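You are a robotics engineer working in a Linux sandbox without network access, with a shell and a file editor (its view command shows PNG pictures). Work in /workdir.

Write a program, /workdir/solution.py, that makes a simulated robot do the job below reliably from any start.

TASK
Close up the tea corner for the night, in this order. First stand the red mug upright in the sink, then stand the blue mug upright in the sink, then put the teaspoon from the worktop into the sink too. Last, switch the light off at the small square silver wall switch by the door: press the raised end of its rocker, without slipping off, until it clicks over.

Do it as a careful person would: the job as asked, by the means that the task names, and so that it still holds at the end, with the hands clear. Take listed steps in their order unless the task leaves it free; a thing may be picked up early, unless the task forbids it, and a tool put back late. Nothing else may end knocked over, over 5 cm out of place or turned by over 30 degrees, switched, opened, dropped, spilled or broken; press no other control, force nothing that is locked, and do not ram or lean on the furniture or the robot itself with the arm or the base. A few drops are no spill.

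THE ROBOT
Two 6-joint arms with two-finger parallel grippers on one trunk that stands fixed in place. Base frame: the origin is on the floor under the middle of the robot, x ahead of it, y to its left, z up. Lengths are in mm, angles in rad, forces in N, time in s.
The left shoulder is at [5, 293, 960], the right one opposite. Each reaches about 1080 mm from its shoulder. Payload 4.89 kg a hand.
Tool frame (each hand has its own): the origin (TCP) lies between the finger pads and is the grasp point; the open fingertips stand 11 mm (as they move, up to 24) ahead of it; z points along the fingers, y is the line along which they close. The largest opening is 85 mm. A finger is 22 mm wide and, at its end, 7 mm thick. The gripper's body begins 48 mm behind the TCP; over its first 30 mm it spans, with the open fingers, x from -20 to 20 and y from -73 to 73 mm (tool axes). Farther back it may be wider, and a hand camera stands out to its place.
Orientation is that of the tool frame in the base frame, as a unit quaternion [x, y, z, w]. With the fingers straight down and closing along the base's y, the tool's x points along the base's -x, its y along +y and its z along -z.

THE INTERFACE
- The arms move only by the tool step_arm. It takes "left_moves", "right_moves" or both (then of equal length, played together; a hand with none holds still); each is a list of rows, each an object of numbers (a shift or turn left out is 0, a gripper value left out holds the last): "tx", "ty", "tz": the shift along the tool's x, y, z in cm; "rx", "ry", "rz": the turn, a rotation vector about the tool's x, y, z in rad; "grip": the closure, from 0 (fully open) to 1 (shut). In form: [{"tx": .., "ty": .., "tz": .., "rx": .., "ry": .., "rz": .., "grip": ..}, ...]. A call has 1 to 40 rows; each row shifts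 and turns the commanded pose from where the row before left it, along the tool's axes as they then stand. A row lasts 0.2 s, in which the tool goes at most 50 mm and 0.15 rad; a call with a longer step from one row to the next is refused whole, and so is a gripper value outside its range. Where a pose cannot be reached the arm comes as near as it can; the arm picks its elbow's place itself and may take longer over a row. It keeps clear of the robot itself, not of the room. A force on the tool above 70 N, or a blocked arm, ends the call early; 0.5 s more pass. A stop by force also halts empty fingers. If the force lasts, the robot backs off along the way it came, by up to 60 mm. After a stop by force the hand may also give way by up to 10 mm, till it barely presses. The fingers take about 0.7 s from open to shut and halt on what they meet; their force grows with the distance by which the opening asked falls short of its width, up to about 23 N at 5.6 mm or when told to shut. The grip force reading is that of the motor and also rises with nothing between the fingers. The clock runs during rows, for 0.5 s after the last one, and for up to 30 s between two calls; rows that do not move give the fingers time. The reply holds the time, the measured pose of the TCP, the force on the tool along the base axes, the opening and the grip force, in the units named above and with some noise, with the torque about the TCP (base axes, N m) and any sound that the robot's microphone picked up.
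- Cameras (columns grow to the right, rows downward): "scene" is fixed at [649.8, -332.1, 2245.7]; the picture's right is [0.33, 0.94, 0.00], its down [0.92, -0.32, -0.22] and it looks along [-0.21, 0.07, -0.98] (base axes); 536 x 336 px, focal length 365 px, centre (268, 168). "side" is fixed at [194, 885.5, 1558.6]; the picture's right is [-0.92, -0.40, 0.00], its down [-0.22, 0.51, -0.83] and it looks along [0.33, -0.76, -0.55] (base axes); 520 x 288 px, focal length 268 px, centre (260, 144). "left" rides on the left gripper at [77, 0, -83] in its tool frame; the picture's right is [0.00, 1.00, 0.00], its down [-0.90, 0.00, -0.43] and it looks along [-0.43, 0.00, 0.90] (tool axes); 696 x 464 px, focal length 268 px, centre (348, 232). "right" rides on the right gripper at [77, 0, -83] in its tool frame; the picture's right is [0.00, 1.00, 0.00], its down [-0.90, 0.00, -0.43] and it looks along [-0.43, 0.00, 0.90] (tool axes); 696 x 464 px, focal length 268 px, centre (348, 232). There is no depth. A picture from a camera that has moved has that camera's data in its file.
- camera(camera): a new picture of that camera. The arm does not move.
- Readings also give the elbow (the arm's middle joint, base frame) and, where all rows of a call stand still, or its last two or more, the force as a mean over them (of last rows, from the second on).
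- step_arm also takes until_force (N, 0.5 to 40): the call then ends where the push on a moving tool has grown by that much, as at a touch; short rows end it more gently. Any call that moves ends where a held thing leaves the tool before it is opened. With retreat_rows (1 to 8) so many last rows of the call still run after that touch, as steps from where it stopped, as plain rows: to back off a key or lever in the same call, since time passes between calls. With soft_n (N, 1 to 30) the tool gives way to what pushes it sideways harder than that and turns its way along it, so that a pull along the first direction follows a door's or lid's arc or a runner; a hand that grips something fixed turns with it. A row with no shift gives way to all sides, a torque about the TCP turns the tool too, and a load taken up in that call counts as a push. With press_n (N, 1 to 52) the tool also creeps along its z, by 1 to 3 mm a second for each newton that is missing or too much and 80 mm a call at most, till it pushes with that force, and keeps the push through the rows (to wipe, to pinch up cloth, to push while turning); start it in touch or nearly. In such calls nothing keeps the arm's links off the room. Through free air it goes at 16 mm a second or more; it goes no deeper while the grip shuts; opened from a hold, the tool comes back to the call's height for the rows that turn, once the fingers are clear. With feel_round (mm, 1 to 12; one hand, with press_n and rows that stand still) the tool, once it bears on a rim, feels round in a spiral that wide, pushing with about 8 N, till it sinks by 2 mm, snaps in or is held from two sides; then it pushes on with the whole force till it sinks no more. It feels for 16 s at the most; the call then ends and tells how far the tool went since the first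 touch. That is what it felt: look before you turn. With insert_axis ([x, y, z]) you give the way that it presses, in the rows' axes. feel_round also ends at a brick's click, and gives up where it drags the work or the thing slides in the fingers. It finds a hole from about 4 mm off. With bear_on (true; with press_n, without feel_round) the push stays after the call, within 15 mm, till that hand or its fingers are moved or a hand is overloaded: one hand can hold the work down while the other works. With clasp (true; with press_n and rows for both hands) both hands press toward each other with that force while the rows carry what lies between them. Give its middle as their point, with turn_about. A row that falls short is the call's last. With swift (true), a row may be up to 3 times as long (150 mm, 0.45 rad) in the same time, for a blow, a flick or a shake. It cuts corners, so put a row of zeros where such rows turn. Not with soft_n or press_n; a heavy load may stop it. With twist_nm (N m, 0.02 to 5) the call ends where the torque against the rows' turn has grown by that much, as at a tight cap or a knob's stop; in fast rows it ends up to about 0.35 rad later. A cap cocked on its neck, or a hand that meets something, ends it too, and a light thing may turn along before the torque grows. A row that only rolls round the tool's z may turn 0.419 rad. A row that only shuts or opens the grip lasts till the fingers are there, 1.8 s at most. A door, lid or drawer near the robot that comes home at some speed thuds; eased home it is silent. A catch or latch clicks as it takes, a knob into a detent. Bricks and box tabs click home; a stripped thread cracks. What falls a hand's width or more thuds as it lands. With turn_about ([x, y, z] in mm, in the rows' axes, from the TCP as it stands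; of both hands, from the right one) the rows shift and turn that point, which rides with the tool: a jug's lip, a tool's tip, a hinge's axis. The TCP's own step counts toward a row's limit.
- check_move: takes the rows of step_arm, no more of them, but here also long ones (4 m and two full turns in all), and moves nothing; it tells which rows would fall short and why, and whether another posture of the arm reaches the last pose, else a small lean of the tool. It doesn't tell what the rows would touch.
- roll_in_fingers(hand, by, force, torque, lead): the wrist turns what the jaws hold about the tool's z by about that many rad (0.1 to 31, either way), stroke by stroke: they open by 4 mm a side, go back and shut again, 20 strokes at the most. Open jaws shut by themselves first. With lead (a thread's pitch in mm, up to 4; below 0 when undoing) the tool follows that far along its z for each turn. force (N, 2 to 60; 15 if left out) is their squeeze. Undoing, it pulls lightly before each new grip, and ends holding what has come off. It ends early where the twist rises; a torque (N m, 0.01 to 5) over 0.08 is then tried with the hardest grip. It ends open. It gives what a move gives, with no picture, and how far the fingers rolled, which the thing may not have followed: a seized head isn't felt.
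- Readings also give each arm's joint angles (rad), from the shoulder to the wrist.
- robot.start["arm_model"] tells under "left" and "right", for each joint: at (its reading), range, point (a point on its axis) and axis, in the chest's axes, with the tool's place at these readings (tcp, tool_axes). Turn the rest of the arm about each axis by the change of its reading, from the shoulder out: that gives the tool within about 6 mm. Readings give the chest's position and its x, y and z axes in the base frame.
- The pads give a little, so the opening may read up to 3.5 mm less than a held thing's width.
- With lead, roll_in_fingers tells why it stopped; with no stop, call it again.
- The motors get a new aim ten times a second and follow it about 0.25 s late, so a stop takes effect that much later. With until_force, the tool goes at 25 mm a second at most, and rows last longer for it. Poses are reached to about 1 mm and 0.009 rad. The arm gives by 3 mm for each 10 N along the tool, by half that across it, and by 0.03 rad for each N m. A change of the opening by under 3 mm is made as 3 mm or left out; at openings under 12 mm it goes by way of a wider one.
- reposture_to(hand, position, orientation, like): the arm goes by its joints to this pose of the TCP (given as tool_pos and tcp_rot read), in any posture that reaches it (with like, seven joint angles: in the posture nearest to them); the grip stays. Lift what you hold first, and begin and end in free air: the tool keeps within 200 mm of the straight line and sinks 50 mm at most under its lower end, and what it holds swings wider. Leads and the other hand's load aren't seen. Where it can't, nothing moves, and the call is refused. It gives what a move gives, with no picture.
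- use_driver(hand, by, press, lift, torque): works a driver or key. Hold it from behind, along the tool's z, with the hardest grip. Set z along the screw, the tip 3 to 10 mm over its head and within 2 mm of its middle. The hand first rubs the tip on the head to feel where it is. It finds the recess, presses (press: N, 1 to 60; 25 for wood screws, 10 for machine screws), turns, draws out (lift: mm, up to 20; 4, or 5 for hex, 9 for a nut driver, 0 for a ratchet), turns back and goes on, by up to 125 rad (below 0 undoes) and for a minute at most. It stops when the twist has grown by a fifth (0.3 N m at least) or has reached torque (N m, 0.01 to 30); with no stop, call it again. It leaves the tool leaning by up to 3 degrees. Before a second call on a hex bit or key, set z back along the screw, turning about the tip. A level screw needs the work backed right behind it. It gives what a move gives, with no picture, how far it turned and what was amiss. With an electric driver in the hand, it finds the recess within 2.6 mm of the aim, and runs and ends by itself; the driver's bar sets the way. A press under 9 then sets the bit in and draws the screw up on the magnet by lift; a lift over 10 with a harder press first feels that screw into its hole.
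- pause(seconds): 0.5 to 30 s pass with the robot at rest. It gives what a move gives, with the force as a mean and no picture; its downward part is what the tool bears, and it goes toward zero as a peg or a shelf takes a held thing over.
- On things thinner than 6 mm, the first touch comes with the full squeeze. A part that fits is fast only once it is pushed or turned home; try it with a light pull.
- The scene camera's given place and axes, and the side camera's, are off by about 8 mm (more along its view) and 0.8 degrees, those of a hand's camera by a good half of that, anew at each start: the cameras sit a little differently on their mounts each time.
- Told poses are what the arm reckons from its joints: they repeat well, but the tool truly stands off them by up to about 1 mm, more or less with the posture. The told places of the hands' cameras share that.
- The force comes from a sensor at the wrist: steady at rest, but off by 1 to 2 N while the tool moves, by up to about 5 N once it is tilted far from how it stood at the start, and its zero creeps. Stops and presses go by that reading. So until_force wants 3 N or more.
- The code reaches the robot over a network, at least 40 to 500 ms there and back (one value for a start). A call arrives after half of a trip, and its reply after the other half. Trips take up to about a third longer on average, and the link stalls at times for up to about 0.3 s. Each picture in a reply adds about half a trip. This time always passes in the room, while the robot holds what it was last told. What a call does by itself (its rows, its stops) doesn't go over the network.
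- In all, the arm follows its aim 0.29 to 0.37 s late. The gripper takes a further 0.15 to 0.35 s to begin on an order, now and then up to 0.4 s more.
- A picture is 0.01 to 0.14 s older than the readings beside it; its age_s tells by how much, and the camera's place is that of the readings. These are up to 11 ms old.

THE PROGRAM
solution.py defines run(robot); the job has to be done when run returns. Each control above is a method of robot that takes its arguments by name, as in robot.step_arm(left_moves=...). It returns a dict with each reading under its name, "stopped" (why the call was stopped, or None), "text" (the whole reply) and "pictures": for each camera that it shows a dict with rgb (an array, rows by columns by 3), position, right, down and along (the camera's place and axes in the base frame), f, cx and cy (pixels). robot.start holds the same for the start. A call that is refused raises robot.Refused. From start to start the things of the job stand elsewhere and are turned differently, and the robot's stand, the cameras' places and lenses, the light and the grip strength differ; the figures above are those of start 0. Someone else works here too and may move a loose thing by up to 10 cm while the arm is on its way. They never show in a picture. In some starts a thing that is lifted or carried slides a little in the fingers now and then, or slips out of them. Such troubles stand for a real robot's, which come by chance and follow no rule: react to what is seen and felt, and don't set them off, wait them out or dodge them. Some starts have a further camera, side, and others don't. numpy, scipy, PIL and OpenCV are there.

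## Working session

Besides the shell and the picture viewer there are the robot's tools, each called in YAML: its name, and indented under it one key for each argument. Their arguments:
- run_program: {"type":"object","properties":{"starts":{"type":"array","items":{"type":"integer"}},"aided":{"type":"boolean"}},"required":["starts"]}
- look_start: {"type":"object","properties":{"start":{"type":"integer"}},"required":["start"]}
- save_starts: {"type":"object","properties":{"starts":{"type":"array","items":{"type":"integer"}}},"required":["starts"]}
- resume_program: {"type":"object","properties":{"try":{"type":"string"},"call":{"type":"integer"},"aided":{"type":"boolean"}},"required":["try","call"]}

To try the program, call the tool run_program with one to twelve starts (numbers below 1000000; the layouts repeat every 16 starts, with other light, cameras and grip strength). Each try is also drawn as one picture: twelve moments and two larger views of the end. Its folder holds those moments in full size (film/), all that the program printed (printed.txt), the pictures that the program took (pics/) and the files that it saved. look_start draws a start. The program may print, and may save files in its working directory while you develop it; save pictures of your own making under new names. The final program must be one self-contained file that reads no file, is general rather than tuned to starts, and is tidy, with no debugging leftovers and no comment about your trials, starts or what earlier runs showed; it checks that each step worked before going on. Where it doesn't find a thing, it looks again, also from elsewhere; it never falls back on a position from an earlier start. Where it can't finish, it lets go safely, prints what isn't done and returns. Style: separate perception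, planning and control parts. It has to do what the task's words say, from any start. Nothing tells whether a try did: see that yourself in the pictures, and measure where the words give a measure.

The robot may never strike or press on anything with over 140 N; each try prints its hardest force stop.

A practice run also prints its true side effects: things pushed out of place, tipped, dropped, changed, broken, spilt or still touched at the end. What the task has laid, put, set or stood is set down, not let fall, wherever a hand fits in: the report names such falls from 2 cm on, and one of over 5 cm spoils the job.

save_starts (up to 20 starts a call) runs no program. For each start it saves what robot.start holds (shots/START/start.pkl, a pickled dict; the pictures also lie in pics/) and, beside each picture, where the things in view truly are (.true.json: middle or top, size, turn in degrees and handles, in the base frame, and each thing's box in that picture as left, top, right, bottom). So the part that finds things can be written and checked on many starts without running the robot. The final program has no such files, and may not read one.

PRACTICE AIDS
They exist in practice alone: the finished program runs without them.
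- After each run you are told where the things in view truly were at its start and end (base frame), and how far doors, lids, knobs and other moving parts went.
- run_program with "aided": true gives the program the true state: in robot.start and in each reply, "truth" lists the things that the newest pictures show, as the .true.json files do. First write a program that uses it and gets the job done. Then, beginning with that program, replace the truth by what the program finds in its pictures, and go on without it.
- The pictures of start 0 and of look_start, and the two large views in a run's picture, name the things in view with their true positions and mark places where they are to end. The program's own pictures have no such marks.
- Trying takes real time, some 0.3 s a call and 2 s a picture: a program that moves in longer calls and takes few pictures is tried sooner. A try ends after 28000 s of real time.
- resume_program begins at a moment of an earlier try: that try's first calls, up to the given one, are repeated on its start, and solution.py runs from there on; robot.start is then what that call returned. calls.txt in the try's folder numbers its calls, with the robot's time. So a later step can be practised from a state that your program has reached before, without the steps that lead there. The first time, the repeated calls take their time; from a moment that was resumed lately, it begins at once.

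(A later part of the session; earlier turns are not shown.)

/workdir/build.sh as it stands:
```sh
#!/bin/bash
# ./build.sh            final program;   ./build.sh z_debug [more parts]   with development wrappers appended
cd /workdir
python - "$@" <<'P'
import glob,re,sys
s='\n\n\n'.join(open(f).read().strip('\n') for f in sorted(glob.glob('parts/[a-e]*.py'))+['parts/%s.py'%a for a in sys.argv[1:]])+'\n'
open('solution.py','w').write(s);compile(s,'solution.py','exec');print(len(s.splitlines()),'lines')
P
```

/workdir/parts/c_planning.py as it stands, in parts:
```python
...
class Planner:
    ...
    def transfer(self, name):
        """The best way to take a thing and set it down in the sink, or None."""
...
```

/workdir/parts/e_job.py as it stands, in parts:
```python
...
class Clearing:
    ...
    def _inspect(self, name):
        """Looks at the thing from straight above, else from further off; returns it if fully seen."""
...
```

```bash
cd /workdir; cat parts/e_job.py parts/z_debug.py
```

```text
class Unfinished(Exception):
    """A step of the job cannot be completed."""


class Arm:
    """A hand with its camera and its planner."""

    def __init__(self, robot, side):
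        self.hand = Hand(robot, side)
        self.camera = HandCamera(robot.start, side)
        self.model = ArmModel(robot.start, side)
        self.first_view = self.camera.view(robot.start["pictures"][side], self.hand.opening)
        self.planner = None

    def look(self):
        return self.camera.view(self.hand.picture(), self.hand.opening)

    def go(self, goal, load=None, skip=None, **options):
        """Takes a clear route to goal; returns why that failed, or None."""
        spheres = hand_spheres(max(self.hand.opening, options.get("opening", 0)), load)
        way = None if goal is None else self.planner.route(self.hand.pose, goal, spheres, skip)
        return "no clear route" if way is None else self.hand.move(list(way), **options)

    def look_from(self, pose, opening=FULL_OPENING):
        """A view from pose, or None if the hand doesn't get there."""
        return None if self.go(pose, opening=opening, settle=True) else self.look()


# ======================================================================================
# The job
# ======================================================================================

# Places to look at (counter frame), each with the distance, yaw and lean to look from.
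WORKTOP_LOOKS = [((-150, 640, 0), 330, 0.0, 0.2), ((-110, 380, 0), 330, 0.0, 0.2),
                 ((-230, 480, 0), 300, 0.8, 0.0), ((90, 380, 0), 340, -0.3, 0.3),
                 ((-40, 760, 0), 340, 0.6, 0.3), ((-230, 60, 0), 300, -0.5, 0.0)]
SINK_LOOKS = [((-60, 20, -BOWL_DEPTH), 400, 0.0, 0.0), ((0, 110, -BOWL_DEPTH), 400, -0.8, 0.2),
              ((0, -90, -BOWL_DEPTH), 400, -0.5, 0.3)]
# Poses (base frame) high up and near the robot, for resting and for looking round.
REST = {"left": (380, 250, 1320, 0.0, 0.0), "right": (380, -520, 1340, -0.5, 0.0)}
LOOKS_ROUND = [(380, 100, 1350, 0.0, 0.3), (380, 300, 1350, -0.6, 0.3), (380, 100, 1350, 0.6, 0.3)]
# Poses (counter frame) that face the wall with the door.
WALL_LOOKS = [(-370, -380, 420, -1.05, 0.95), (-230, -470, 390, -1.2, 1.2),
              (-330, -470, 520, -1.2, 1.3), (-130, -450, 440, -1.0, 1.1)]

NAMES = {"red": "the red mug", "blue": "the blue mug", "spoon": "the teaspoon"}
HELD_WIDTHS = (3.0, 11.0)
ATTEMPTS = 8


def find_counter(robot, left, right):
    """Finds the sink in the first pictures, or else by looking round with the left hand."""
    hand_views, overhead = [left.first_view, right.first_view], View(robot.start["pictures"]["scene"])
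    for pose in [None, *LOOKS_ROUND]:
        if pose is not None:
            left.hand.move([np.array(pose, float)], settle=True)
            hand_views = hand_views[-1:] + [left.look()]
        counter = fit_counter(hand_views, guess_counter([*hand_views, overhead]))
        if counter is not None:
            return counter
    raise Unfinished("the sink was not found")


class Clearing:
    """Puts the loose things into the sink with one arm."""

    def __init__(self, arm):
        self.arm, self.hand, self.planner, self.scene = arm, arm.hand, arm.planner, arm.planner.scene
        self.first_views = {}

    # -- looking ---------------------------------------------------------------------------

    def _view_of(self, look):
        target, distance, yaw, lean = look
        counter = self.scene.counter
        view = self.arm.look_from(self.planner.viewpoint(counter.to_base(target), distance, counter.yaw + yaw, lean))
        if view is not None:
            self.first_views.setdefault(look, view)
        return view

    def _observe(self, view, in_sink, name=None, before=None):
        """Notes the mugs in view, and the spoon if it is the thing named; returns that thing if seen."""
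        things = self.scene.things
        seen = find_mugs(view, self.scene.counter, in_sink)
        for colour, mug in seen.items():
            if mug.yaw is None and colour in things and things[colour].is_near(mug, 12):
                mug.yaw = things[colour].yaw
        things.update(seen)
        if name == "spoon":
            spoon = self._spoon_search(view, in_sink).best()
            if spoon is None and before not in (None, view):
                spoon = self._spoon_search(view, in_sink, before).best()
            if spoon is not None:
                things[name] = seen[name] = spoon
        return seen.get(name)

    def _spoon_search(self, view, in_sink, before=None):
        return SpoonSearch(view, self.scene.counter, in_sink, self.scene.things.values(), before)

    def survey(self):
        """Finds the kettle and the loose things, and measures the counter from close by."""
        views, kettle = [], None
        for look in WORKTOP_LOOKS:
            views += filter(None, [self._view_of(look)])
            if len(views) >= 2 and (kettle := find_kettle(views, self.scene.counter)):
                self.scene.things["kettle"] = kettle
                break
        for view in views:
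            self._observe(view, False)
        sink_view = self._view_of(SINK_LOOKS[0])
        if sink_view is not None:
            self.scene.counter = fit_counter([*views[1:2], sink_view], self.scene.counter) or self.scene.counter
        for view in views:
            self._observe(view, False, "spoon")

    def _search(self, name, sink_first=False):
        """Looks over the worktop and into the sink until the thing is seen."""
        self.scene.things.pop(name, None)
        looks = [WORKTOP_LOOKS[1], WORKTOP_LOOKS[0], SINK_LOOKS[0], *WORKTOP_LOOKS[2:], *SINK_LOOKS[1:]]
        for look in sorted(looks, key=lambda look: sink_first and look not in SINK_LOOKS[:2]):
            view = self._view_of(look)
            if view is not None and self._observe(view, look in SINK_LOOKS, name, self.first_views[look]):
                return
        raise Unfinished(f"{NAMES[name]} was not found")

    def _inspect(self, name):
        """Looks at the thing from straight above, else from further off; returns it if fully seen."""
        thing = self.scene.things[name]
        in_sink = self.scene.counter.in_bowl(thing.foot)
        transfer = None if thing.yaw is None else self.planner.transfer(name)
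        yaw = self.hand.pose[3] if transfer is None else transfer.grasp[3]
        for distance, turn in ((190, 0.0), (270, 0.7), (340, -0.7)):
            pose = self.planner.viewpoint(self.scene.things[name].foot + 40 * UP, distance, yaw + turn, 0.1)
            view = self.arm.look_from(pose, OPENINGS[thing.kind])
            seen = view and self._observe(view, in_sink, name)
            if seen and seen.yaw is not None:
                return seen
        return None

    # -- one thing -------------------------------------------------------------------------

    def put_in_sink(self, name):
        doubted = None
        for _ in range(ATTEMPTS):
            if name not in self.scene.things:
                self._search(name)
            thing = self._inspect(name)
            if thing is None:
                self._search(name)
                thing = self.scene.things[name]
                if thing.yaw is None:
                    continue
            transfer = self.planner.transfer(name)
            if transfer is None:
                raise Unfinished(f"there is no room to take {NAMES[name]} and set it down")
            # A thing that is found again at the same place has not been moved, whatever close views missed.
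            trusted, doubted = doubted is not None and doubted.is_near(thing, 6), thing
            if self._reach(name, transfer, trusted) and self._take(name, transfer, trusted):
                if self._carry(name, transfer) and self._is_in_sink(name):
                    return
                doubted = None
        raise Unfinished(f"{NAMES[name]} could not be put into the sink")

    def _reach(self, name, transfer, trusted):
        """Brings the open fingers over the grasp and makes sure that the thing is still there."""
        planned = self.scene.things[name]
        view = self.arm.look_from(raised(transfer.grasp, HOVER), OPENINGS[planned.kind])
        if view is None:
            return False
        seen = self._observe(view, self.scene.counter.in_bowl(planned.foot), name)
        if seen is None or not seen.is_near(planned, 12):
            return seen is None and trusted
        transfer.follow(planned, seen)
        return not self.hand.move([raised(transfer.grasp, HOVER)])

    def _take(self, name, transfer, trusted):
        """Lowers the fingers and shuts them on the thing; rises again, open, if that fails."""
        thing, hand = self.scene.things[name], self.hand
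        if thing.kind == "mug":
            ready = not hand.follow([transfer.grasp], step=5, until_force=6)
        else:
            ready = self._feel_down_to(transfer.grasp)
            search = self._spoon_search(self.arm.look(), self.scene.counter.in_bowl(thing.foot))
            ready = ready and (trusted or search.confirms(thing))
        if ready:
            hand.set_opening(0)
            if self._is_holding() and (thing.kind == "spoon" or trusted or mug_stands_at(self.arm.look(), name, thing.foot)):
                return True
            hand.set_opening(OPENINGS[thing.kind])
        hand.move([raised(hand.pose, HOVER + transfer.grasp[2] - hand.pose[2])], step=CARRY_STEP)
        return False

    def _feel_down_to(self, pose):
        """Touches the surface under pose with the fingertips and stops just clear of it."""
        if self.hand.follow([raised(pose, 14)], step=5, until_force=5):
            return False
        touched = self.hand.follow([raised(pose, -12)], step=TOUCH_STEP, until_force=4)
        return bool(touched) and self.hand.position[2] < pose[2] + 6 and not self.hand.move([raised(self.hand.pose, 2)])

    def _is_holding(self):
        self.hand.rest()
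        return HELD_WIDTHS[0] < self.hand.opening < HELD_WIDTHS[1]

    def _carry(self, name, transfer):
        """Carries the held thing to its place and sets it down; says whether it got there in the hand."""
        hand, thing = self.hand, self.scene.things[name]
        descent = self.planner.descent(transfer.place)
        within_sink = self.scene.counter.in_bowl(thing.foot)
        stopped = (hand.move([raised(transfer.grasp, CARRY_GAP)], step=12)
                   or self.arm.go(descent[-1 if within_sink else 0], transfer.load, name, step=CARRY_STEP)
                   or (not within_sink and hand.move(descent[1:], step=CARRY_STEP)))
        if self._is_holding():
            if stopped and not self.arm.go(raised(transfer.grasp, CARRY_GAP), transfer.load, name, step=CARRY_STEP):
                if self._set_down(name, transfer, transfer.grasp):
                    hand.move([raised(transfer.grasp, HOVER)], step=CARRY_STEP)
                    return False
            elif self._set_down(name, transfer, raised(hand.pose, -SET_DOWN_GAP) if stopped else transfer.place):
                hand.move([raised(hand.pose, 120)] if stopped else descent[::-1])
                return not stopped
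        foot = transfer.foot_at(hand.pose)
        hand.move([raised(hand.pose, 45)], step=CARRY_STEP)
        self._search(name, sink_first=self.scene.counter.in_bowl(np.r_[foot[:2], self.scene.counter.floor]))
        return False

    def _set_down(self, name, transfer, pose):
        """Lowers the held thing until something bears it, and lets go; says whether it was still held."""
        hand, thing = self.hand, self.scene.things[name]
        for depth in (12, 60, BOWL_DEPTH + 80):
            if hand.follow([raised(pose, -depth)], step=TOUCH_STEP, until_force=4):
                break
        if not self._is_holding():
            return False
        hand.set_opening(OPENINGS[thing.kind] - 8)
        foot = np.r_[transfer.foot_at(hand.pose)[:2], transfer.foot_at(pose)[2]]
        self.scene.things[name] = Thing(thing.kind, foot, thing.yaw + hand.pose[3] - transfer.grasp[3])
        return True

    def _is_in_sink(self, name):
        """Looks whether the thing lies on the sink's floor; a mug is only recognised when upright."""
        self._search(name, sink_first=True)
        return self.scene.counter.in_bowl(self.scene.things[name].foot)

    def confirm(self, name):
        """Makes sure that an earlier thing is still as it was left."""
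        if not self._is_in_sink(name):
            raise Unfinished(f"{NAMES[name]} is no longer in the sink")


class Switching:
    """Switches the light off with one arm."""

    YAW, LEAN = -1.2, 1.27      # a little off the wall's normal, where the wrist has room
    PRESS_AT, STAND_OFF = 19.0, 16.0

    def __init__(self, arm):
        self.arm, self.hand, self.counter = arm, arm.hand, arm.planner.scene.counter

    def _facing(self, point, distance, yaw=YAW):
        pose = make_pose(point, self.counter.yaw + yaw, self.LEAN)
        pose[:3] -= distance * tool_axes(pose)[:, 2]
        return pose

    def _find(self):
        """Finds the switch from afar, then measures it from two sides."""
        views = []
        for x, y, z, yaw, lean in WALL_LOOKS:
            pose = make_pose(self.counter.to_base((x, y, z)), self.counter.yaw + yaw, lean)
            views += filter(None, [self.arm.look_from(pose)])
            rough = guess_switch(views, self.counter) if len(views) >= 2 else None
            switch = None if rough is None else fit_switch(views, self.counter, rough)
            if switch is None:
                continue
            near = [self.arm.look_from(self._facing(switch.middle - 20 * UP, distance, yaw))
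                    for distance, yaw in ((120, -0.75), (140, self.YAW))]
            switch = all(near) and fit_switch(views[-2:] + near, self.counter, switch.middle)
            if switch:
                return switch, near[-1]
        raise Unfinished("the light switch was not found")

    def _press(self, switch, end):
        """Presses one end of the rocker straight in with the shut fingertips, and draws back."""
        out = self.counter.axes[:, 1]
        pose = self._facing(switch.middle + end * self.PRESS_AT * UP + self.STAND_OFF * out, 0)
        corners = grid((-11, 11), (-7, 7), [tip_reach(0)]) @ tool_axes(pose).T
        pose[:3] -= corners[np.argmin(corners @ out)]
        back = self.hand.pose
        self.hand.set_opening(0)
        self.hand.heard.clear()
        if not self.hand.move([pose], step=15, settle=True):
            for force in (12, 14, 16):
                self.hand.follow([pose - np.r_[(self.STAND_OFF + 18) * out, 0, 0]], step=1.5, until_force=force)
                if "click" in " ".join(self.hand.heard):
                    break
        self.hand.move([pose, back], step=20, settle=True)
        self.hand.set_opening(FULL_OPENING)

    def switch_off(self):
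        switch, lit = self._find()
        end = np.sign(switch.tilt)
        for _ in range(3):
            self._press(switch, end)
            view = self.arm.look()
            if brightness(view) < 0.8 * brightness(lit):
                return
            now = fit_switch([view], self.counter, switch.middle)
            if now is not None and end * now.tilt < -0.05:
                raise Unfinished("the rocker has gone over, but the room is no darker")
        raise Unfinished("the rocker did not click over")


def run(robot):
    left, right = Arm(robot, "left"), Arm(robot, "right")
    to_do = [f"putting {thing} into the sink" for thing in NAMES.values()] + ["switching the light off"]
    try:
        scene = Scene(find_counter(robot, left, right))
        left.planner, right.planner = Planner(left.model, scene), Planner(right.model, scene)
        right.go(np.array(REST["right"], float))
        clearing = Clearing(left)
        clearing.survey()
        for name in NAMES:
            clearing.put_in_sink(name)
            to_do.pop(0)
        for name in ("red", "blue"):
            clearing.confirm(name)
        left.go(np.array(REST["left"], float))
        Switching(right).switch_off()
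        to_do.pop(0)
    except (Unfinished, robot.Refused) as reason:
        print(f"Stopped: {reason}. Not done: {'; '.join(to_do)}.")
    for arm in (left, right):
        if arm.planner is not None:
            arm.go(np.array(REST[arm.hand.side], float), opening=FULL_OPENING)
    if not to_do:
        print("Both mugs stand in the sink, the teaspoon lies in it, and the light is off.")


# ---- development logging (not part of the final program) ----
import time as _time
np.set_printoptions(precision=1, suppress=True, linewidth=170)
_depth = [0]
def _log(*a): open('dbg.txt', 'a').write(' ' * _depth[0] + ' '.join(map(str, a)) + '\n')
def _fmt(x):
    if isinstance(x, Thing): return '%s@%s/%s' % (x.kind, x.foot, None if x.yaw is None else round(57.3 * x.yaw))
    if isinstance(x, Transfer): return 'T(%s lean %.2f -> %s)' % (x.grasp[:4], x.grasp[4], x.place[:4])
    if isinstance(x, Counter): return 'C(%s %.3f)' % (x.origin, x.yaw)
    if isinstance(x, Switch): return 'S(%s %.1f)' % (x.middle, 57.3 * x.tilt)
    if isinstance(x, tuple) and x and isinstance(x[0], Switch): return _fmt(x[0])
    if isinstance(x, (str, bool, np.bool_, type(None), float, int)): return str(x)[:200]
    return '.'
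def _wrap(owner, name, only=lambda r: True):
    f = owner[name] if isinstance(owner, dict) else getattr(owner, name)
    def g(*a, **k):
        _depth[0] += 1
        try: r = f(*a, **k)
        finally: _depth[0] -= 1
        h = a[0] if a and isinstance(a[0], Hand) else getattr(a[0], 'hand', None) if a else None
        if only(r): _log(name, *[x for x in a if isinstance(x, str)], '->', _fmt(r), '' if h is None else '| %s o%.1f f%s' % (h.position, h.opening, h.force))
        return r
    owner.__setitem__(name, g) if isinstance(owner, dict) else setattr(owner, name, g)
for _n in ('_search', '_inspect', '_reach', '_take', '_feel_down_to', '_is_holding', '_carry', '_set_down'): _wrap(Clearing, _n)
_wrap(Clearing, '_observe', lambda r: r is not None); _wrap(Planner, 'transfer'); _wrap(Hand, 'move', bool); _wrap(Planner, 'route', lambda r: r is None); _wrap(Planner, 'viewpoint', lambda r: r is None)
_wrap(Hand, 'follow', lambda r: r and 'as much as was asked' not in r); _wrap(SpoonSearch, 'confirms', lambda r: not r)
for _n in ('_find', '_press'): _wrap(Switching, _n)
for _n in ('fit_counter', 'find_kettle', 'fit_switch', 'brightness'): _wrap(globals(), _n)
_wrap(globals(), 'mug_stands_at', lambda r: not r)
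_read0 = Hand._read
def _read1(self, reply):
    _read0(self, reply)
    if reply.get('heard'): _log('HEARD', reply['heard'], reply.get('time_s'))
Hand._read = _read1
_looks = []
_look0 = Arm.look
def _look1(self):
    import pickle
    v = _look0(self); _looks.append(dict(side=self.hand.side, opening=self.hand.opening, position=v.position, axes=v.axes, pose=self.hand.pose, error=self.camera.error)); pickle.dump(_looks, open('looks.pkl', 'wb')); return v
Arm.look = _look1
```

```bash
cd /workdir; mv parts/explore_base.py old_explore_base.py; ./build.sh z_debug
```

```text
1473 lines
```

run_program:
  starts: [33]

```text
start 33: the program ran to its end; ended at 161 s after 88 calls; force stops 0; side effects: none; picture: runs/009_start33/film.png
truly, at the start (base frame, mm): mug middle [559.0, 218.0, 957.0], turned -147.0 degrees; sink bowl inside top [811.0, -155.0, 740.0], turned -90.0 degrees; mug middle [794.0, 159.0, 957.0], turned -95.0 degrees; teaspoon middle [657.0, 459.0, 917.0], turned 145.0 degrees; door light switch rocker middle [610.0, -886.0, 1243.0], turned to 7.0 degrees (shut -7.0, open 7.0)
truly, at the end (base frame, mm): mug middle [729.0, -243.0, 787.0], turned -144.0 degrees; sink bowl inside top [811.0, -155.0, 740.0], turned -90.0 degrees; mug middle [712.0, -142.0, 787.0], turned -130.0 degrees; teaspoon middle [820.0, -11.0, 747.0], turned 159.0 degrees; door light switch rocker middle [610.0, -886.0, 1243.0], turned to -7.0 degrees (shut -7.0, open 7.0)
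truly, parts that move: door light switch rocker turns from -7 (shut) to 7 (open) degrees: 7 at the start, -7 to 7 on the way, -7 at the end; kettle lid turns from 0 (shut) to 82 (open) degrees: -0 at the start, -0 to -0 on the way, -0 at the end; kettle switch turns from 0 (shut) to 14 (open) degrees: 0 at the start, 0 to 0 on the way, 0 at the end; tap spout turns from 0 (shut) to 60 (open) degrees: 0 at the start, 0 to 0 on the way, 0 at the end; tap lever turns from 0 (shut) to 40 (open) degrees: 0 at the start, 0 to 0 on the way, 0 at the end; top tea counter drawer slides from 0 (shut) to 475 (open) mm: 0 at the start, 0 to 0 on the way, 0 at the end; second tea counter drawer slides from 0 (shut) to 475 (open) mm: 0 at the start, 0 to 0 on the way, 0 at the end; third tea counter drawer slides from 0 (shut) to 475 (open) mm: 0 at the start, 0 to 0 on the way, 0 at the end
Both mugs stand in the sink, the teaspoon lies in it, and the light is off.
```

```bash
cd /workdir; cat runs/009_start33/dbg.txt
```

```text
fit_counter -> C([ 808.6 -155.6  913.9] 0.002) 
find_kettle -> kettle@[866.  447.2 913.9]/-90 
fit_counter -> C([ 811.4 -156.1  909. ] -0.000) 
_observe spoon -> spoon@[658.2 457.4 909. ]/145 | [ 668.6 -135.9 1135.6] o85.1 f[-0.2 -0.3  0.1]
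_observe spoon -> spoon@[658.5 457.4 909. ]/143 | [ 668.6 -135.9 1135.6] o85.1 f[-0.2 -0.3  0.1]
 transfer red -> T([603.7 249.3 993.   -0.9] lean 0.38 -> [ 773.2 -212.7  823.    -1. ]) 
 _observe red -> mug@[574.7 227.8 909. ]/212 | [ 562.6  243.6 1137.4] o40.0 f[ 0.6 -1.   0. ]
_inspect red -> mug@[574.7 227.8 909. ]/212 | [ 562.6  243.6 1137.4] o40.0 f[ 0.6 -1.   0. ]
transfer red -> T([605.9 247.3 993.   -1. ] lean 0.38 -> [ 773.2 -212.7  823.    -1. ]) 
 _observe red -> mug@[574.4 226.9 909. ]/212 | [ 605.4  248.  1052.8] o40.0 f[-0.1 -0.2  0.4]
_reach red -> True | [ 605.4  246.7 1052.9] o40.0 f[-0.4  0.   0.3]
 _is_holding -> True | [605.  247.3 993.3] o8.1 f[-0.4  0.1  1. ]
_take red -> True | [605.  247.3 993.3] o8.1 f[-0.4  0.1  1. ]
 _is_holding -> True | [ 771.8 -212.1  852.9] o8.1 f[ 0.3 -0.5 -2.5]
  _is_holding -> True | [ 772.3 -212.   823.3] o8.1 f[ 0.1 -0.4 -1.8]
 _set_down red -> True | [ 771.9 -211.6  823.4] o32.5 f[0.1 0.  0.5]
_carry red -> True | [ 772.  -158.3 1027.8] o32.5 f[ 0.3 -0.8  0.5]
 _observe red -> mug@[ 743.4 -232.7  739. ]/216 | [ 669.8 -136.3 1130.8] o85.1 f[ 0.3 -0.7  0. ]
_search red -> None | [ 669.8 -136.3 1130.8] o85.1 f[ 0.3 -0.7  0. ]
 transfer blue -> T([798.1 213.8 993.   -0.1] lean 0.00 -> [ 745.  -102.9  823.    -0.7]) 
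 _observe blue -> mug@[796.7 176.7 909. ]/264 | [ 773.   178.5 1139.4] o39.5 f[-0.3 -0.6  0.5]
_inspect blue -> mug@[796.7 176.7 909. ]/264 | [ 773.   178.5 1139.4] o39.5 f[-0.3 -0.6  0.5]
transfer blue -> T([800.5 213.3 993.   -0.1] lean 0.00 -> [ 745.  -102.9  823.    -0.7]) 
 _observe blue -> mug@[796.5 176.6 909. ]/264 | [ 799.2  213.1 1054.3] o39.5 f[-0.1 -0.7  0.8]
_reach blue -> True | [ 799.2  213.  1054.4] o39.5 f[-0.2 -0.9  0.8]
 _is_holding -> True | [799.3 212.5 994.8] o6.4 f[ 0.  -1.3  2.4]
_take blue -> True | [799.3 212.5 994.8] o6.4 f[ 0.  -1.3  2.4]
 _is_holding -> True | [ 744.6 -103.4  853.3] o6.4 f[-0.1 -0.4 -2.2]
  _is_holding -> True | [ 745.2 -103.1  826.5] o6.4 f[-0.2 -0.7 -2.6]
 _set_down blue -> True | [ 745.2 -103.1  826.5] o31.9 f[ 0.  -0.8  0.4]
_carry blue -> True | [ 743.6  -47.4 1028.1] o31.9 f[ 0.5 -0.9 -0.3]
 _observe blue -> mug@[ 722.8 -129.2  739. ]/None | [ 670.6 -136.9 1130.7] o85.1 f[ 0.1 -0.4  0. ]
_search blue -> None | [ 670.6 -136.9 1130.7] o85.1 f[ 0.1 -0.4  0. ]
 transfer spoon -> T([670.5 448.3 934.5  -0.7] lean 0.00 -> [835.5 -16.2 764.5  -0.3]) 
 _observe spoon -> spoon@[657.9 458.2 909. ]/146 | [ 643.5  468.7 1138. ] o28.0 f[-0.2 -0.3  0.2]
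_inspect spoon -> spoon@[657.9 458.2 909. ]/146 | [ 643.5  468.7 1138. ] o28.0 f[-0.2 -0.3  0.2]
transfer spoon -> T([670.4 449.8 934.5  -0.6] lean 0.00 -> [835.5 -16.2 764.5  -0.3]) 
 _observe spoon -> spoon@[658.2 458.6 909. ]/147 | [670.2 449.1 994.3] o28.0 f[-0.2 -0.3  0.2]
_reach spoon -> True | [670.8 449.9 994.2] o28.0 f[-0.2 -0.2  0.3]
 _feel_down_to -> True | [670.5 449.3 935.3] o28.0 f[-0.1 -0.5  0.4]
 _is_holding -> True | [670.6 449.4 935.6] o7.6 f[-0.2 -0.6  0.4]
_take spoon -> True | [670.6 449.4 935.6] o7.6 f[-0.2 -0.6  0.4]
 _is_holding -> True | [835.4 -16.8 796.4] o7.6 f[0.1 0.1 0.7]
  _is_holding -> True | [835.4 -16.9 765.6] o7.6 f[-0.2 -0.5  0.4]
 _set_down spoon -> True | [835.4 -16.9 765.5] o19.9 f[-0.3 -0.5  0.5]
_carry spoon -> True | [834.8  38.6 969.1] o19.9 f[-0.3 -0.7 -0.3]
 _observe spoon -> spoon@[821.5 -12.1 739. ]/158 | [ 670.9 -136.4 1130.4] o85.1 f[ 0.4 -0.8 -0.2]
_search spoon -> None | [ 670.9 -136.4 1130.4] o85.1 f[ 0.4 -0.8 -0.2]
 _observe red -> mug@[ 743.2 -232.4  739. ]/216 | [ 671.  -136.3 1130.4] o85.1 f[ 0.6 -0.6 -0.1]
_search red -> None | [ 671.  -136.3 1130.4] o85.1 f[ 0.6 -0.6 -0.1]
 _observe blue -> mug@[ 723. -129.  739.]/248 | [ 671.  -136.3 1130.4] o85.1 f[ 0.6 -0.5  0. ]
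_search blue -> None | [ 671.  -136.3 1130.4] o85.1 f[ 0.6 -0.5  0. ]
 route -> None 
 route -> None 
 fit_switch -> S([ 610.4 -881.8 1246.7] 4.9) 
 fit_switch -> S([ 611.3 -885.4 1244.3] 6.6) 
_find -> S([ 611.3 -885.4 1244.3] 6.6) | [ 562.1 -757.4 1268.4] o85.1 f[-2.7  0.   2.5]
  HEARD click 152.1
_press -> None | [ 562.2 -758.3 1268. ] o85.1 f[-2.5 -0.3  2.7]
brightness -> 51.0 
brightness -> 115.66666412353516 
```

View /workdir/runs/009_start33/film.png

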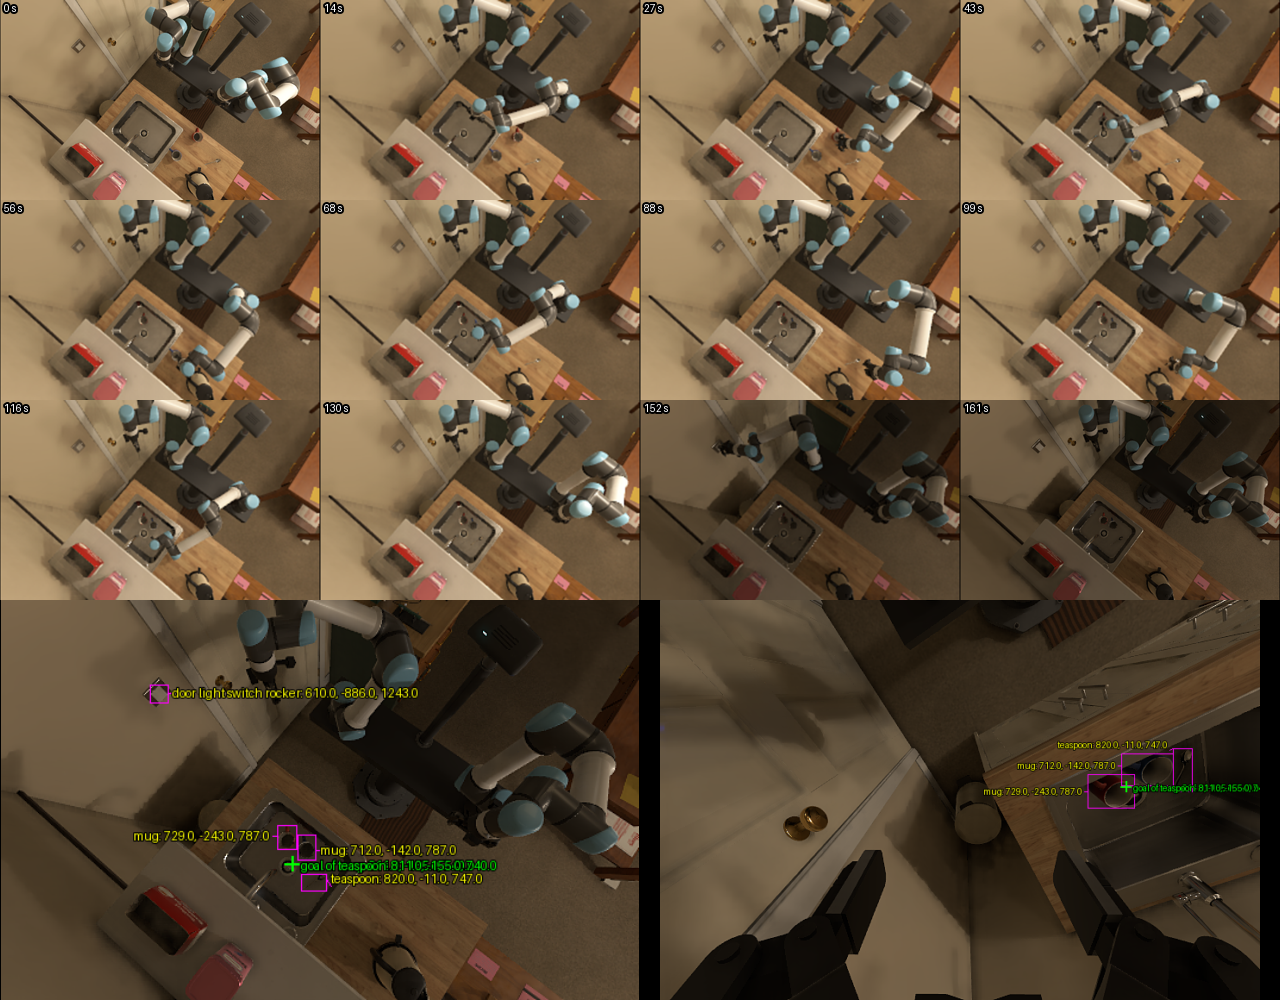

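```bash
cd /workdir; cp solution.py keep_v1_debug.py
```

```text
(no output)
```

run_program:
  starts: [34,35,36,37,38,39,40,41]

```text
start 34: the program ran to its end; ended at 169 s after 92 calls; force stops 0; side effects: none; picture: runs/010_start34/film.png
truly, at the start (base frame, mm): mug middle [479.0, 129.0, 957.0], turned 34.0 degrees; sink bowl inside top [711.0, -205.0, 740.0], turned -90.0 degrees; mug middle [726.0, 143.0, 957.0], turned 112.0 degrees; teaspoon middle [490.0, 355.0, 917.0], turned -18.0 degrees; door light switch rocker middle [510.0, -936.0, 1243.0], turned to 7.0 degrees (shut -7.0, open 7.0)
truly, at the end (base frame, mm): mug middle [639.0, -309.0, 787.0], turned -24.0 degrees; sink bowl inside top [711.0, -205.0, 740.0], turned -90.0 degrees; mug middle [610.0, -172.0, 787.0], turned 143.0 degrees; teaspoon middle [718.0, -80.0, 747.0], turned 0.0 degrees; door light switch rocker middle [510.0, -936.0, 1243.0], turned to -7.0 degrees (shut -7.0, open 7.0)
truly, parts that move: door light switch rocker turns from -7 (shut) to 7 (open) degrees: 7 at the start, -7 to 7 on the way, -7 at the end; kettle lid turns from 0 (shut) to 82 (open) degrees: -0 at the start, -0 to -0 on the way, -0 at the end; kettle switch turns from 0 (shut) to 14 (open) degrees: 0 at the start, 0 to 0 on the way, 0 at the end; tap spout turns from 0 (shut) to 60 (open) degrees: 0 at the start, 0 to 0 on the way, 0 at the end; tap lever turns from 0 (shut) to 40 (open) degrees: 0 at the start, 0 to 0 on the way, 0 at the end; top tea counter drawer slides from 0 (shut) to 475 (open) mm: 0 at the start, 0 to 0 on the way, 0 at the end; second tea counter drawer slides from 0 (shut) to 475 (open) mm: 0 at the start, 0 to 0 on the way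, 0 at the end; right tea counter sink cupboard door turns from 0 (shut) to 94 (open) degrees: 0 at the start, 0 to 0 on the way, 0 at the end
Both mugs stand in the sink, the teaspoon lies in it, and the light is off.

start 35: the program ran to its end; ended at 171 s after 91 calls; force stops 0; side effects: none; picture: runs/010_start35/film.png
truly, at the start (base frame, mm): mug middle [546.0, 135.0, 957.0], turned -126.0 degrees; sink bowl inside top [711.0, -205.0, 740.0], turned -90.0 degrees; mug middle [720.0, 169.0, 957.0], turned 62.0 degrees; teaspoon middle [420.0, 243.0, 917.0], turned -96.0 degrees; door light switch rocker middle [510.0, -936.0, 1243.0], turned to 7.0 degrees (shut -7.0, open 7.0)
truly, at the end (base frame, mm): mug middle [635.0, -315.0, 787.0], turned -124.0 degrees; sink bowl inside top [711.0, -205.0, 740.0], turned -90.0 degrees; mug middle [640.0, -189.0, 787.0], turned -28.0 degrees; teaspoon middle [720.0, -80.0, 747.0], turned -20.0 degrees; door light switch rocker middle [510.0, -936.0, 1243.0], turned to -7.0 degrees (shut -7.0, open 7.0)
truly, parts that move: door light switch rocker turns from -7 (shut) to 7 (open) degrees: 7 at the start, -7 to 7 on the way, -7 at the end; kettle lid turns from 0 (shut) to 82 (open) degrees: -0 at the start, -0 to -0 on the way, -0 at the end; kettle switch turns from 0 (shut) to 14 (open) degrees: 0 at the start, 0 to 0 on the way, 0 at the end; tap spout turns from 0 (shut) to 60 (open) degrees: 0 at the start, 0 to 0 on the way, 0 at the end; tap lever turns from 0 (shut) to 40 (open) degrees: 0 at the start, 0 to 0 on the way, 0 at the end; top tea counter drawer slides from 0 (shut) to 475 (open) mm: 0 at the start, 0 to 0 on the way, 0 at the end; second tea counter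 drawer slides from 0 (shut) to 475 (open) mm: 0 at the start, 0 to 0 on the way, 0 at the end; left tea counter sink cupboard door turns from 0 (shut) to 94 (open) degrees: 0 at the start, 0 to 0 on the way, 0 at the end
Both mugs stand in the sink, the teaspoon lies in it, and the light is off.

start 36: the program ran to its end; ended at 187 s after 98 calls; force stops 0; side effects: none; picture: runs/010_start36/film.png
truly, at the start (base frame, mm): mug middle [517.0, 363.0, 957.0], turned 164.0 degrees; sink bowl inside top [761.0, -205.0, 740.0], turned -90.0 degrees; mug middle [879.0, 123.0, 957.0], turned 103.0 degrees; teaspoon middle [498.0, 89.0, 917.0], turned 68.0 degrees; door light switch rocker middle [560.0, -936.0, 1243.0], turned to 7.0 degrees (shut -7.0, open 7.0)
truly, at the end (base frame, mm): mug middle [673.0, -305.0, 787.0], turned 95.0 degrees; sink bowl inside top [761.0, -205.0, 740.0], turned -90.0 degrees; mug middle [704.0, -151.0, 787.0], turned 28.0 degrees; teaspoon middle [813.0, -80.0, 747.0], turned 0.0 degrees; door light switch rocker middle [560.0, -936.0, 1243.0], turned to -7.0 degrees (shut -7.0, open 7.0)
truly, parts that move: door light switch rocker turns from -7 (shut) to 7 (open) degrees: 7 at the start, -7 to 7 on the way, -7 at the end; kettle lid turns from 0 (shut) to 82 (open) degrees: -0 at the start, -0 to -0 on the way, -0 at the end; kettle switch turns from 0 (shut) to 14 (open) degrees: 0 at the start, 0 to 0 on the way, 0 at the end; tap spout turns from 0 (shut) to 60 (open) degrees: 0 at the start, 0 to 0 on the way, 0 at the end; tap lever turns from 0 (shut) to 40 (open) degrees: 0 at the start, 0 to 0 on the way, 0 at the end; top tea counter drawer slides from 0 (shut) to 475 (open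) mm: 0 at the start, 0 to 0 on the way, 0 at the end; second tea counter drawer slides from 0 (shut) to 475 (open) mm: 0 at the start, 0 to 0 on the way, 0 at the end; right tea counter sink cupboard door turns from 0 (shut) to 94 (open) degrees: 0 at the start, 0 to 0 on the way, 0 at the end
Both mugs stand in the sink, the teaspoon lies in it, and the light is off.

start 37: the program ran to its end; ended at 176 s after 88 calls; force stops 0; side effects: none; picture: runs/010_start37/film.png
truly, at the start (base frame, mm): mug middle [547.0, 215.0, 957.0], turned 76.0 degrees; sink bowl inside top [811.0, -155.0, 740.0], turned -90.0 degrees; mug middle [942.0, 176.0, 957.0], turned 73.0 degrees; teaspoon middle [549.0, 388.0, 917.0], turned 156.0 degrees; door light switch rocker middle [610.0, -886.0, 1243.0], turned to 7.0 degrees (shut -7.0, open 7.0)
truly, at the end (base frame, mm): mug middle [719.0, -239.0, 787.0], turned -25.0 degrees; sink bowl inside top [811.0, -155.0, 740.0], turned -90.0 degrees; mug middle [741.0, -140.0, 787.0], turned -25.0 degrees; teaspoon middle [796.0, -30.0, 747.0], turned 159.0 degrees; door light switch rocker middle [610.0, -886.0, 1243.0], turned to -7.0 degrees (shut -7.0, open 7.0)
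truly, parts that move: door light switch rocker turns from -7 (shut) to 7 (open) degrees: 7 at the start, -7 to 7 on the way, -7 at the end; kettle lid turns from 0 (shut) to 82 (open) degrees: -0 at the start, -0 to -0 on the way, -0 at the end; kettle switch turns from 0 (shut) to 14 (open) degrees: 0 at the start, 0 to 0 on the way, 0 at the end; tap spout turns from 0 (shut) to 60 (open) degrees: 0 at the start, 0 to 0 on the way, 0 at the end; tap lever turns from 0 (shut) to 40 (open) degrees: 0 at the start, 0 to 0 on the way, 0 at the end; top tea counter drawer slides from 0 (shut) to 475 (open) mm: 0 at the start, 0 to 0 on the way, 0 at the end; right tea counter sink cupboard door turns from 0 (shut) to 94 (open) degrees: 0 at the start, 0 to 0 on the way, 0 at the end; second tea counter drawer slides from 0 (shut) to 475 (open) mm: 0 at the start, 0 to 0 on the way, 0 at the end
Both mugs stand in the sink, the teaspoon lies in it, and the light is off.

start 38: the program ran to its end; ended at 168 s after 91 calls; force stops 0; side effects: none; picture: runs/010_start38/film.png
truly, at the start (base frame, mm): mug middle [540.0, 177.0, 957.0], turned 169.0 degrees; sink bowl inside top [761.0, -205.0, 740.0], turned -90.0 degrees; mug middle [714.0, 174.0, 957.0], turned -175.0 degrees; teaspoon middle [553.0, 473.0, 917.0], turned -19.0 degrees; door light switch rocker middle [560.0, -936.0, 1243.0], turned to 7.0 degrees (shut -7.0, open 7.0)
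truly, at the end (base frame, mm): mug middle [679.0, -287.0, 787.0], turned -165.0 degrees; sink bowl inside top [761.0, -205.0, 740.0], turned -90.0 degrees; mug middle [664.0, -176.0, 787.0], turned -125.0 degrees; teaspoon middle [790.0, -100.0, 747.0], turned -20.0 degrees; door light switch rocker middle [560.0, -936.0, 1243.0], turned to -7.0 degrees (shut -7.0, open 7.0)
truly, parts that move: door light switch rocker turns from -7 (shut) to 7 (open) degrees: 7 at the start, -7 to 7 on the way, -7 at the end; kettle lid turns from 0 (shut) to 82 (open) degrees: -0 at the start, -0 to -0 on the way, -0 at the end; kettle switch turns from 0 (shut) to 14 (open) degrees: 0 at the start, 0 to 0 on the way, 0 at the end; tap spout turns from 0 (shut) to 60 (open) degrees: 0 at the start, 0 to 0 on the way, 0 at the end; tap lever turns from 0 (shut) to 40 (open) degrees: 0 at the start, 0 to 0 on the way, 0 at the end; top tea counter drawer slides from 0 (shut) to 475 (open) mm: 0 at the start, 0 to 0 on the way, 0 at the end; second tea counter drawer slides from 0 (shut) to 475 (open) mm: 0 at the start, 0 to 0 on the way, 0 at the end; left tea counter sink cupboard door turns from 0 (shut) to 94 (open) degrees: 0 at the start, 0 to 0 on the way, 0 at the end
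Both mugs stand in the sink, the teaspoon lies in it, and the light is off.

start 39: the program ran to its end; ended at 171 s after 91 calls; force stops 0; side effects: none; picture: runs/010_start39/film.png
truly, at the start (base frame, mm): mug middle [627.0, 266.0, 957.0], turned -128.0 degrees; sink bowl inside top [811.0, -105.0, 740.0], turned -90.0 degrees; mug middle [811.0, 242.0, 957.0], turned -7.0 degrees; teaspoon middle [698.0, 420.0, 917.0], turned -100.0 degrees; door light switch rocker middle [610.0, -836.0, 1243.0], turned to 7.0 degrees (shut -7.0, open 7.0)
truly, at the end (base frame, mm): mug middle [731.0, -190.0, 787.0], turned 138.0 degrees; sink bowl inside top [811.0, -105.0, 740.0], turned -90.0 degrees; mug middle [712.0, -92.0, 787.0], turned -137.0 degrees; teaspoon middle [800.0, 20.0, 747.0], turned 179.0 degrees; door light switch rocker middle [610.0, -836.0, 1243.0], turned to -7.0 degrees (shut -7.0, open 7.0)
truly, parts that move: door light switch rocker turns from -7 (shut) to 7 (open) degrees: 7 at the start, -7 to 7 on the way, -7 at the end; kettle lid turns from 0 (shut) to 82 (open) degrees: -0 at the start, -0 to -0 on the way, -0 at the end; kettle switch turns from 0 (shut) to 14 (open) degrees: 0 at the start, 0 to 0 on the way, 0 at the end; tap spout turns from 0 (shut) to 60 (open) degrees: 0 at the start, 0 to 0 on the way, 0 at the end; tap lever turns from 0 (shut) to 40 (open) degrees: 0 at the start, 0 to 0 on the way, 0 at the end; top tea counter drawer slides from 0 (shut) to 475 (open) mm: 0 at the start, 0 to 0 on the way, 0 at the end; second tea counter drawer slides from 0 (shut) to 475 (open) mm: 0 at the start, 0 to 0 on the way, 0 at the end; third tea counter drawer slides from 0 (shut)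 to 475 (open) mm: 0 at the start, 0 to 0 on the way, 0 at the end
Both mugs stand in the sink, the teaspoon lies in it, and the light is off.

start 40: the program ran to its end; ended at 177 s after 92 calls; force stops 0; side effects: none; picture: runs/010_start40/film.png
truly, at the start (base frame, mm): mug middle [468.0, 278.0, 957.0], turned -56.0 degrees; sink bowl inside top [711.0, -105.0, 740.0], turned -90.0 degrees; mug middle [715.0, 236.0, 957.0], turned 96.0 degrees; teaspoon middle [507.0, 533.0, 917.0], turned 16.0 degrees; door light switch rocker middle [510.0, -836.0, 1243.0], turned to 7.0 degrees (shut -7.0, open 7.0)
truly, at the end (base frame, mm): mug middle [614.0, -213.0, 787.0], turned -119.0 degrees; sink bowl inside top [711.0, -105.0, 740.0], turned -90.0 degrees; mug middle [611.0, -70.0, 787.0], turned 141.0 degrees; teaspoon middle [722.0, 20.0, 747.0], turned 0.0 degrees; door light switch rocker middle [510.0, -836.0, 1243.0], turned to -7.0 degrees (shut -7.0, open 7.0)
truly, parts that move: door light switch rocker turns from -7 (shut) to 7 (open) degrees: 7 at the start, -7 to 7 on the way, -7 at the end; kettle lid turns from 0 (shut) to 82 (open) degrees: -0 at the start, -0 to -0 on the way, -0 at the end; kettle switch turns from 0 (shut) to 14 (open) degrees: 0 at the start, 0 to 0 on the way, 0 at the end; tap spout turns from 0 (shut) to 60 (open) degrees: 0 at the start, 0 to 0 on the way, 0 at the end; tap lever turns from 0 (shut) to 40 (open) degrees: 0 at the start, 0 to 0 on the way, 0 at the end; top tea counter drawer slides from 0 (shut) to 475 (open) mm: 0 at the start, 0 to 0 on the way, 0 at the end; second tea counter drawer slides from 0 (shut) to 475 (open) mm: 0 at the start, 0 to 0 on the way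, 0 at the end; right tea counter sink cupboard door turns from 0 (shut) to 94 (open) degrees: 0 at the start, 0 to 0 on the way, 0 at the end
Both mugs stand in the sink, the teaspoon lies in it, and the light is off.

start 41: the program ran to its end; ended at 169 s after 88 calls; force stops 0; side effects: none; picture: runs/010_start41/film.png
truly, at the start (base frame, mm): mug middle [581.0, 230.0, 957.0], turned -98.0 degrees; sink bowl inside top [761.0, -155.0, 740.0], turned -90.0 degrees; mug middle [704.0, 162.0, 957.0], turned 0.0 degrees; teaspoon middle [483.0, 455.0, 917.0], turned -118.0 degrees; door light switch rocker middle [560.0, -886.0, 1243.0], turned to 7.0 degrees (shut -7.0, open 7.0)
truly, at the end (base frame, mm): mug middle [685.0, -267.0, 787.0], turned -123.0 degrees; sink bowl inside top [761.0, -155.0, 740.0], turned -90.0 degrees; mug middle [690.0, -140.0, 787.0], turned -31.0 degrees; teaspoon middle [752.0, -31.0, 747.0], turned 161.0 degrees; door light switch rocker middle [560.0, -886.0, 1243.0], turned to -7.0 degrees (shut -7.0, open 7.0)
truly, parts that move: door light switch rocker turns from -7 (shut) to 7 (open) degrees: 7 at the start, -7 to 7 on the way, -7 at the end; kettle lid turns from 0 (shut) to 82 (open) degrees: -0 at the start, -0 to -0 on the way, -0 at the end; kettle switch turns from 0 (shut) to 14 (open) degrees: 0 at the start, 0 to 0 on the way, 0 at the end; tap spout turns from 0 (shut) to 60 (open) degrees: 0 at the start, 0 to 0 on the way, 0 at the end; tap lever turns from 0 (shut) to 40 (open) degrees: 0 at the start, 0 to 0 on the way, 0 at the end; top tea counter drawer slides from 0 (shut) to 475 (open) mm: 0 at the start, 0 to 0 on the way, 0 at the end; second tea counter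 drawer slides from 0 (shut) to 475 (open) mm: 0 at the start, 0 to 0 on the way, 0 at the end; left tea counter sink cupboard door turns from 0 (shut) to 94 (open) degrees: 0 at the start, 0 to 0 on the way, 0 at the end
Both mugs stand in the sink, the teaspoon lies in it, and the light is off.
```

```bash
cd /workdir
cat > odd.sh <<'E'
#!/bin/bash
# unusual lines of the dbg logs of a run number
for d in /workdir/runs/$1_*; do echo "== $(basename $d) $(grep -c . $d/dbg.txt) lines"; grep -nE "False|route|viewpoint|^ *move|^ *follow|confirms|mug_stands|HEARD (?!click)|thud|_inspect.*-> None|transfer.*-> None|fit_.*None|kettle -> None|SIM" $d/dbg.txt | cut -c1-190; done
E
chmod +x odd.sh; ./odd.sh 010
```

```text
== 010_start34 64 lines
11:_reach red -> False | [ 462.4  155.2 1053.7] o40.3 f[ 0.1 -0.4  0.3]
== 010_start35 64 lines
10:_reach red -> False | [ 580.2  176.2 1054. ] o40.4 f[-0.8 -0.4  0.7]
== 010_start36 68 lines
41: confirms -> False 
42:_take spoon -> False | [491.8  74.1 996.3] o28.0 f[-0.1  0.  -0.3]
== 010_start37 61 lines
53: route -> None 
54: route -> None 
== 010_start38 64 lines
24:_reach blue -> False | [ 727.1  211.  1055.2] o40.3 f[-0.3  0.1  0.4]
== 010_start39 65 lines
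10:_reach red -> False | [ 660.6  307.8 1053.6] o39.7 f[-0.4  0.1  0.2]
57: route -> None 
58: route -> None 
== 010_start40 66 lines
10:_reach red -> False | [ 445.1  328.4 1053.8] o40.0 f[ 0.1 -0.3  0.7]
58: route -> None 
59: route -> None 
== 010_start41 59 lines
52: route -> None grep: warning: ? at start of expression
grep: warning: ? at start of expression
grep: warning: ? at start of expression
grep: warning: ? at start of expression
grep: warning: ? at start of expression
grep: warning: ? at start of expression
grep: warning: ? at start of expression
grep: warning: ? at start of expression
```

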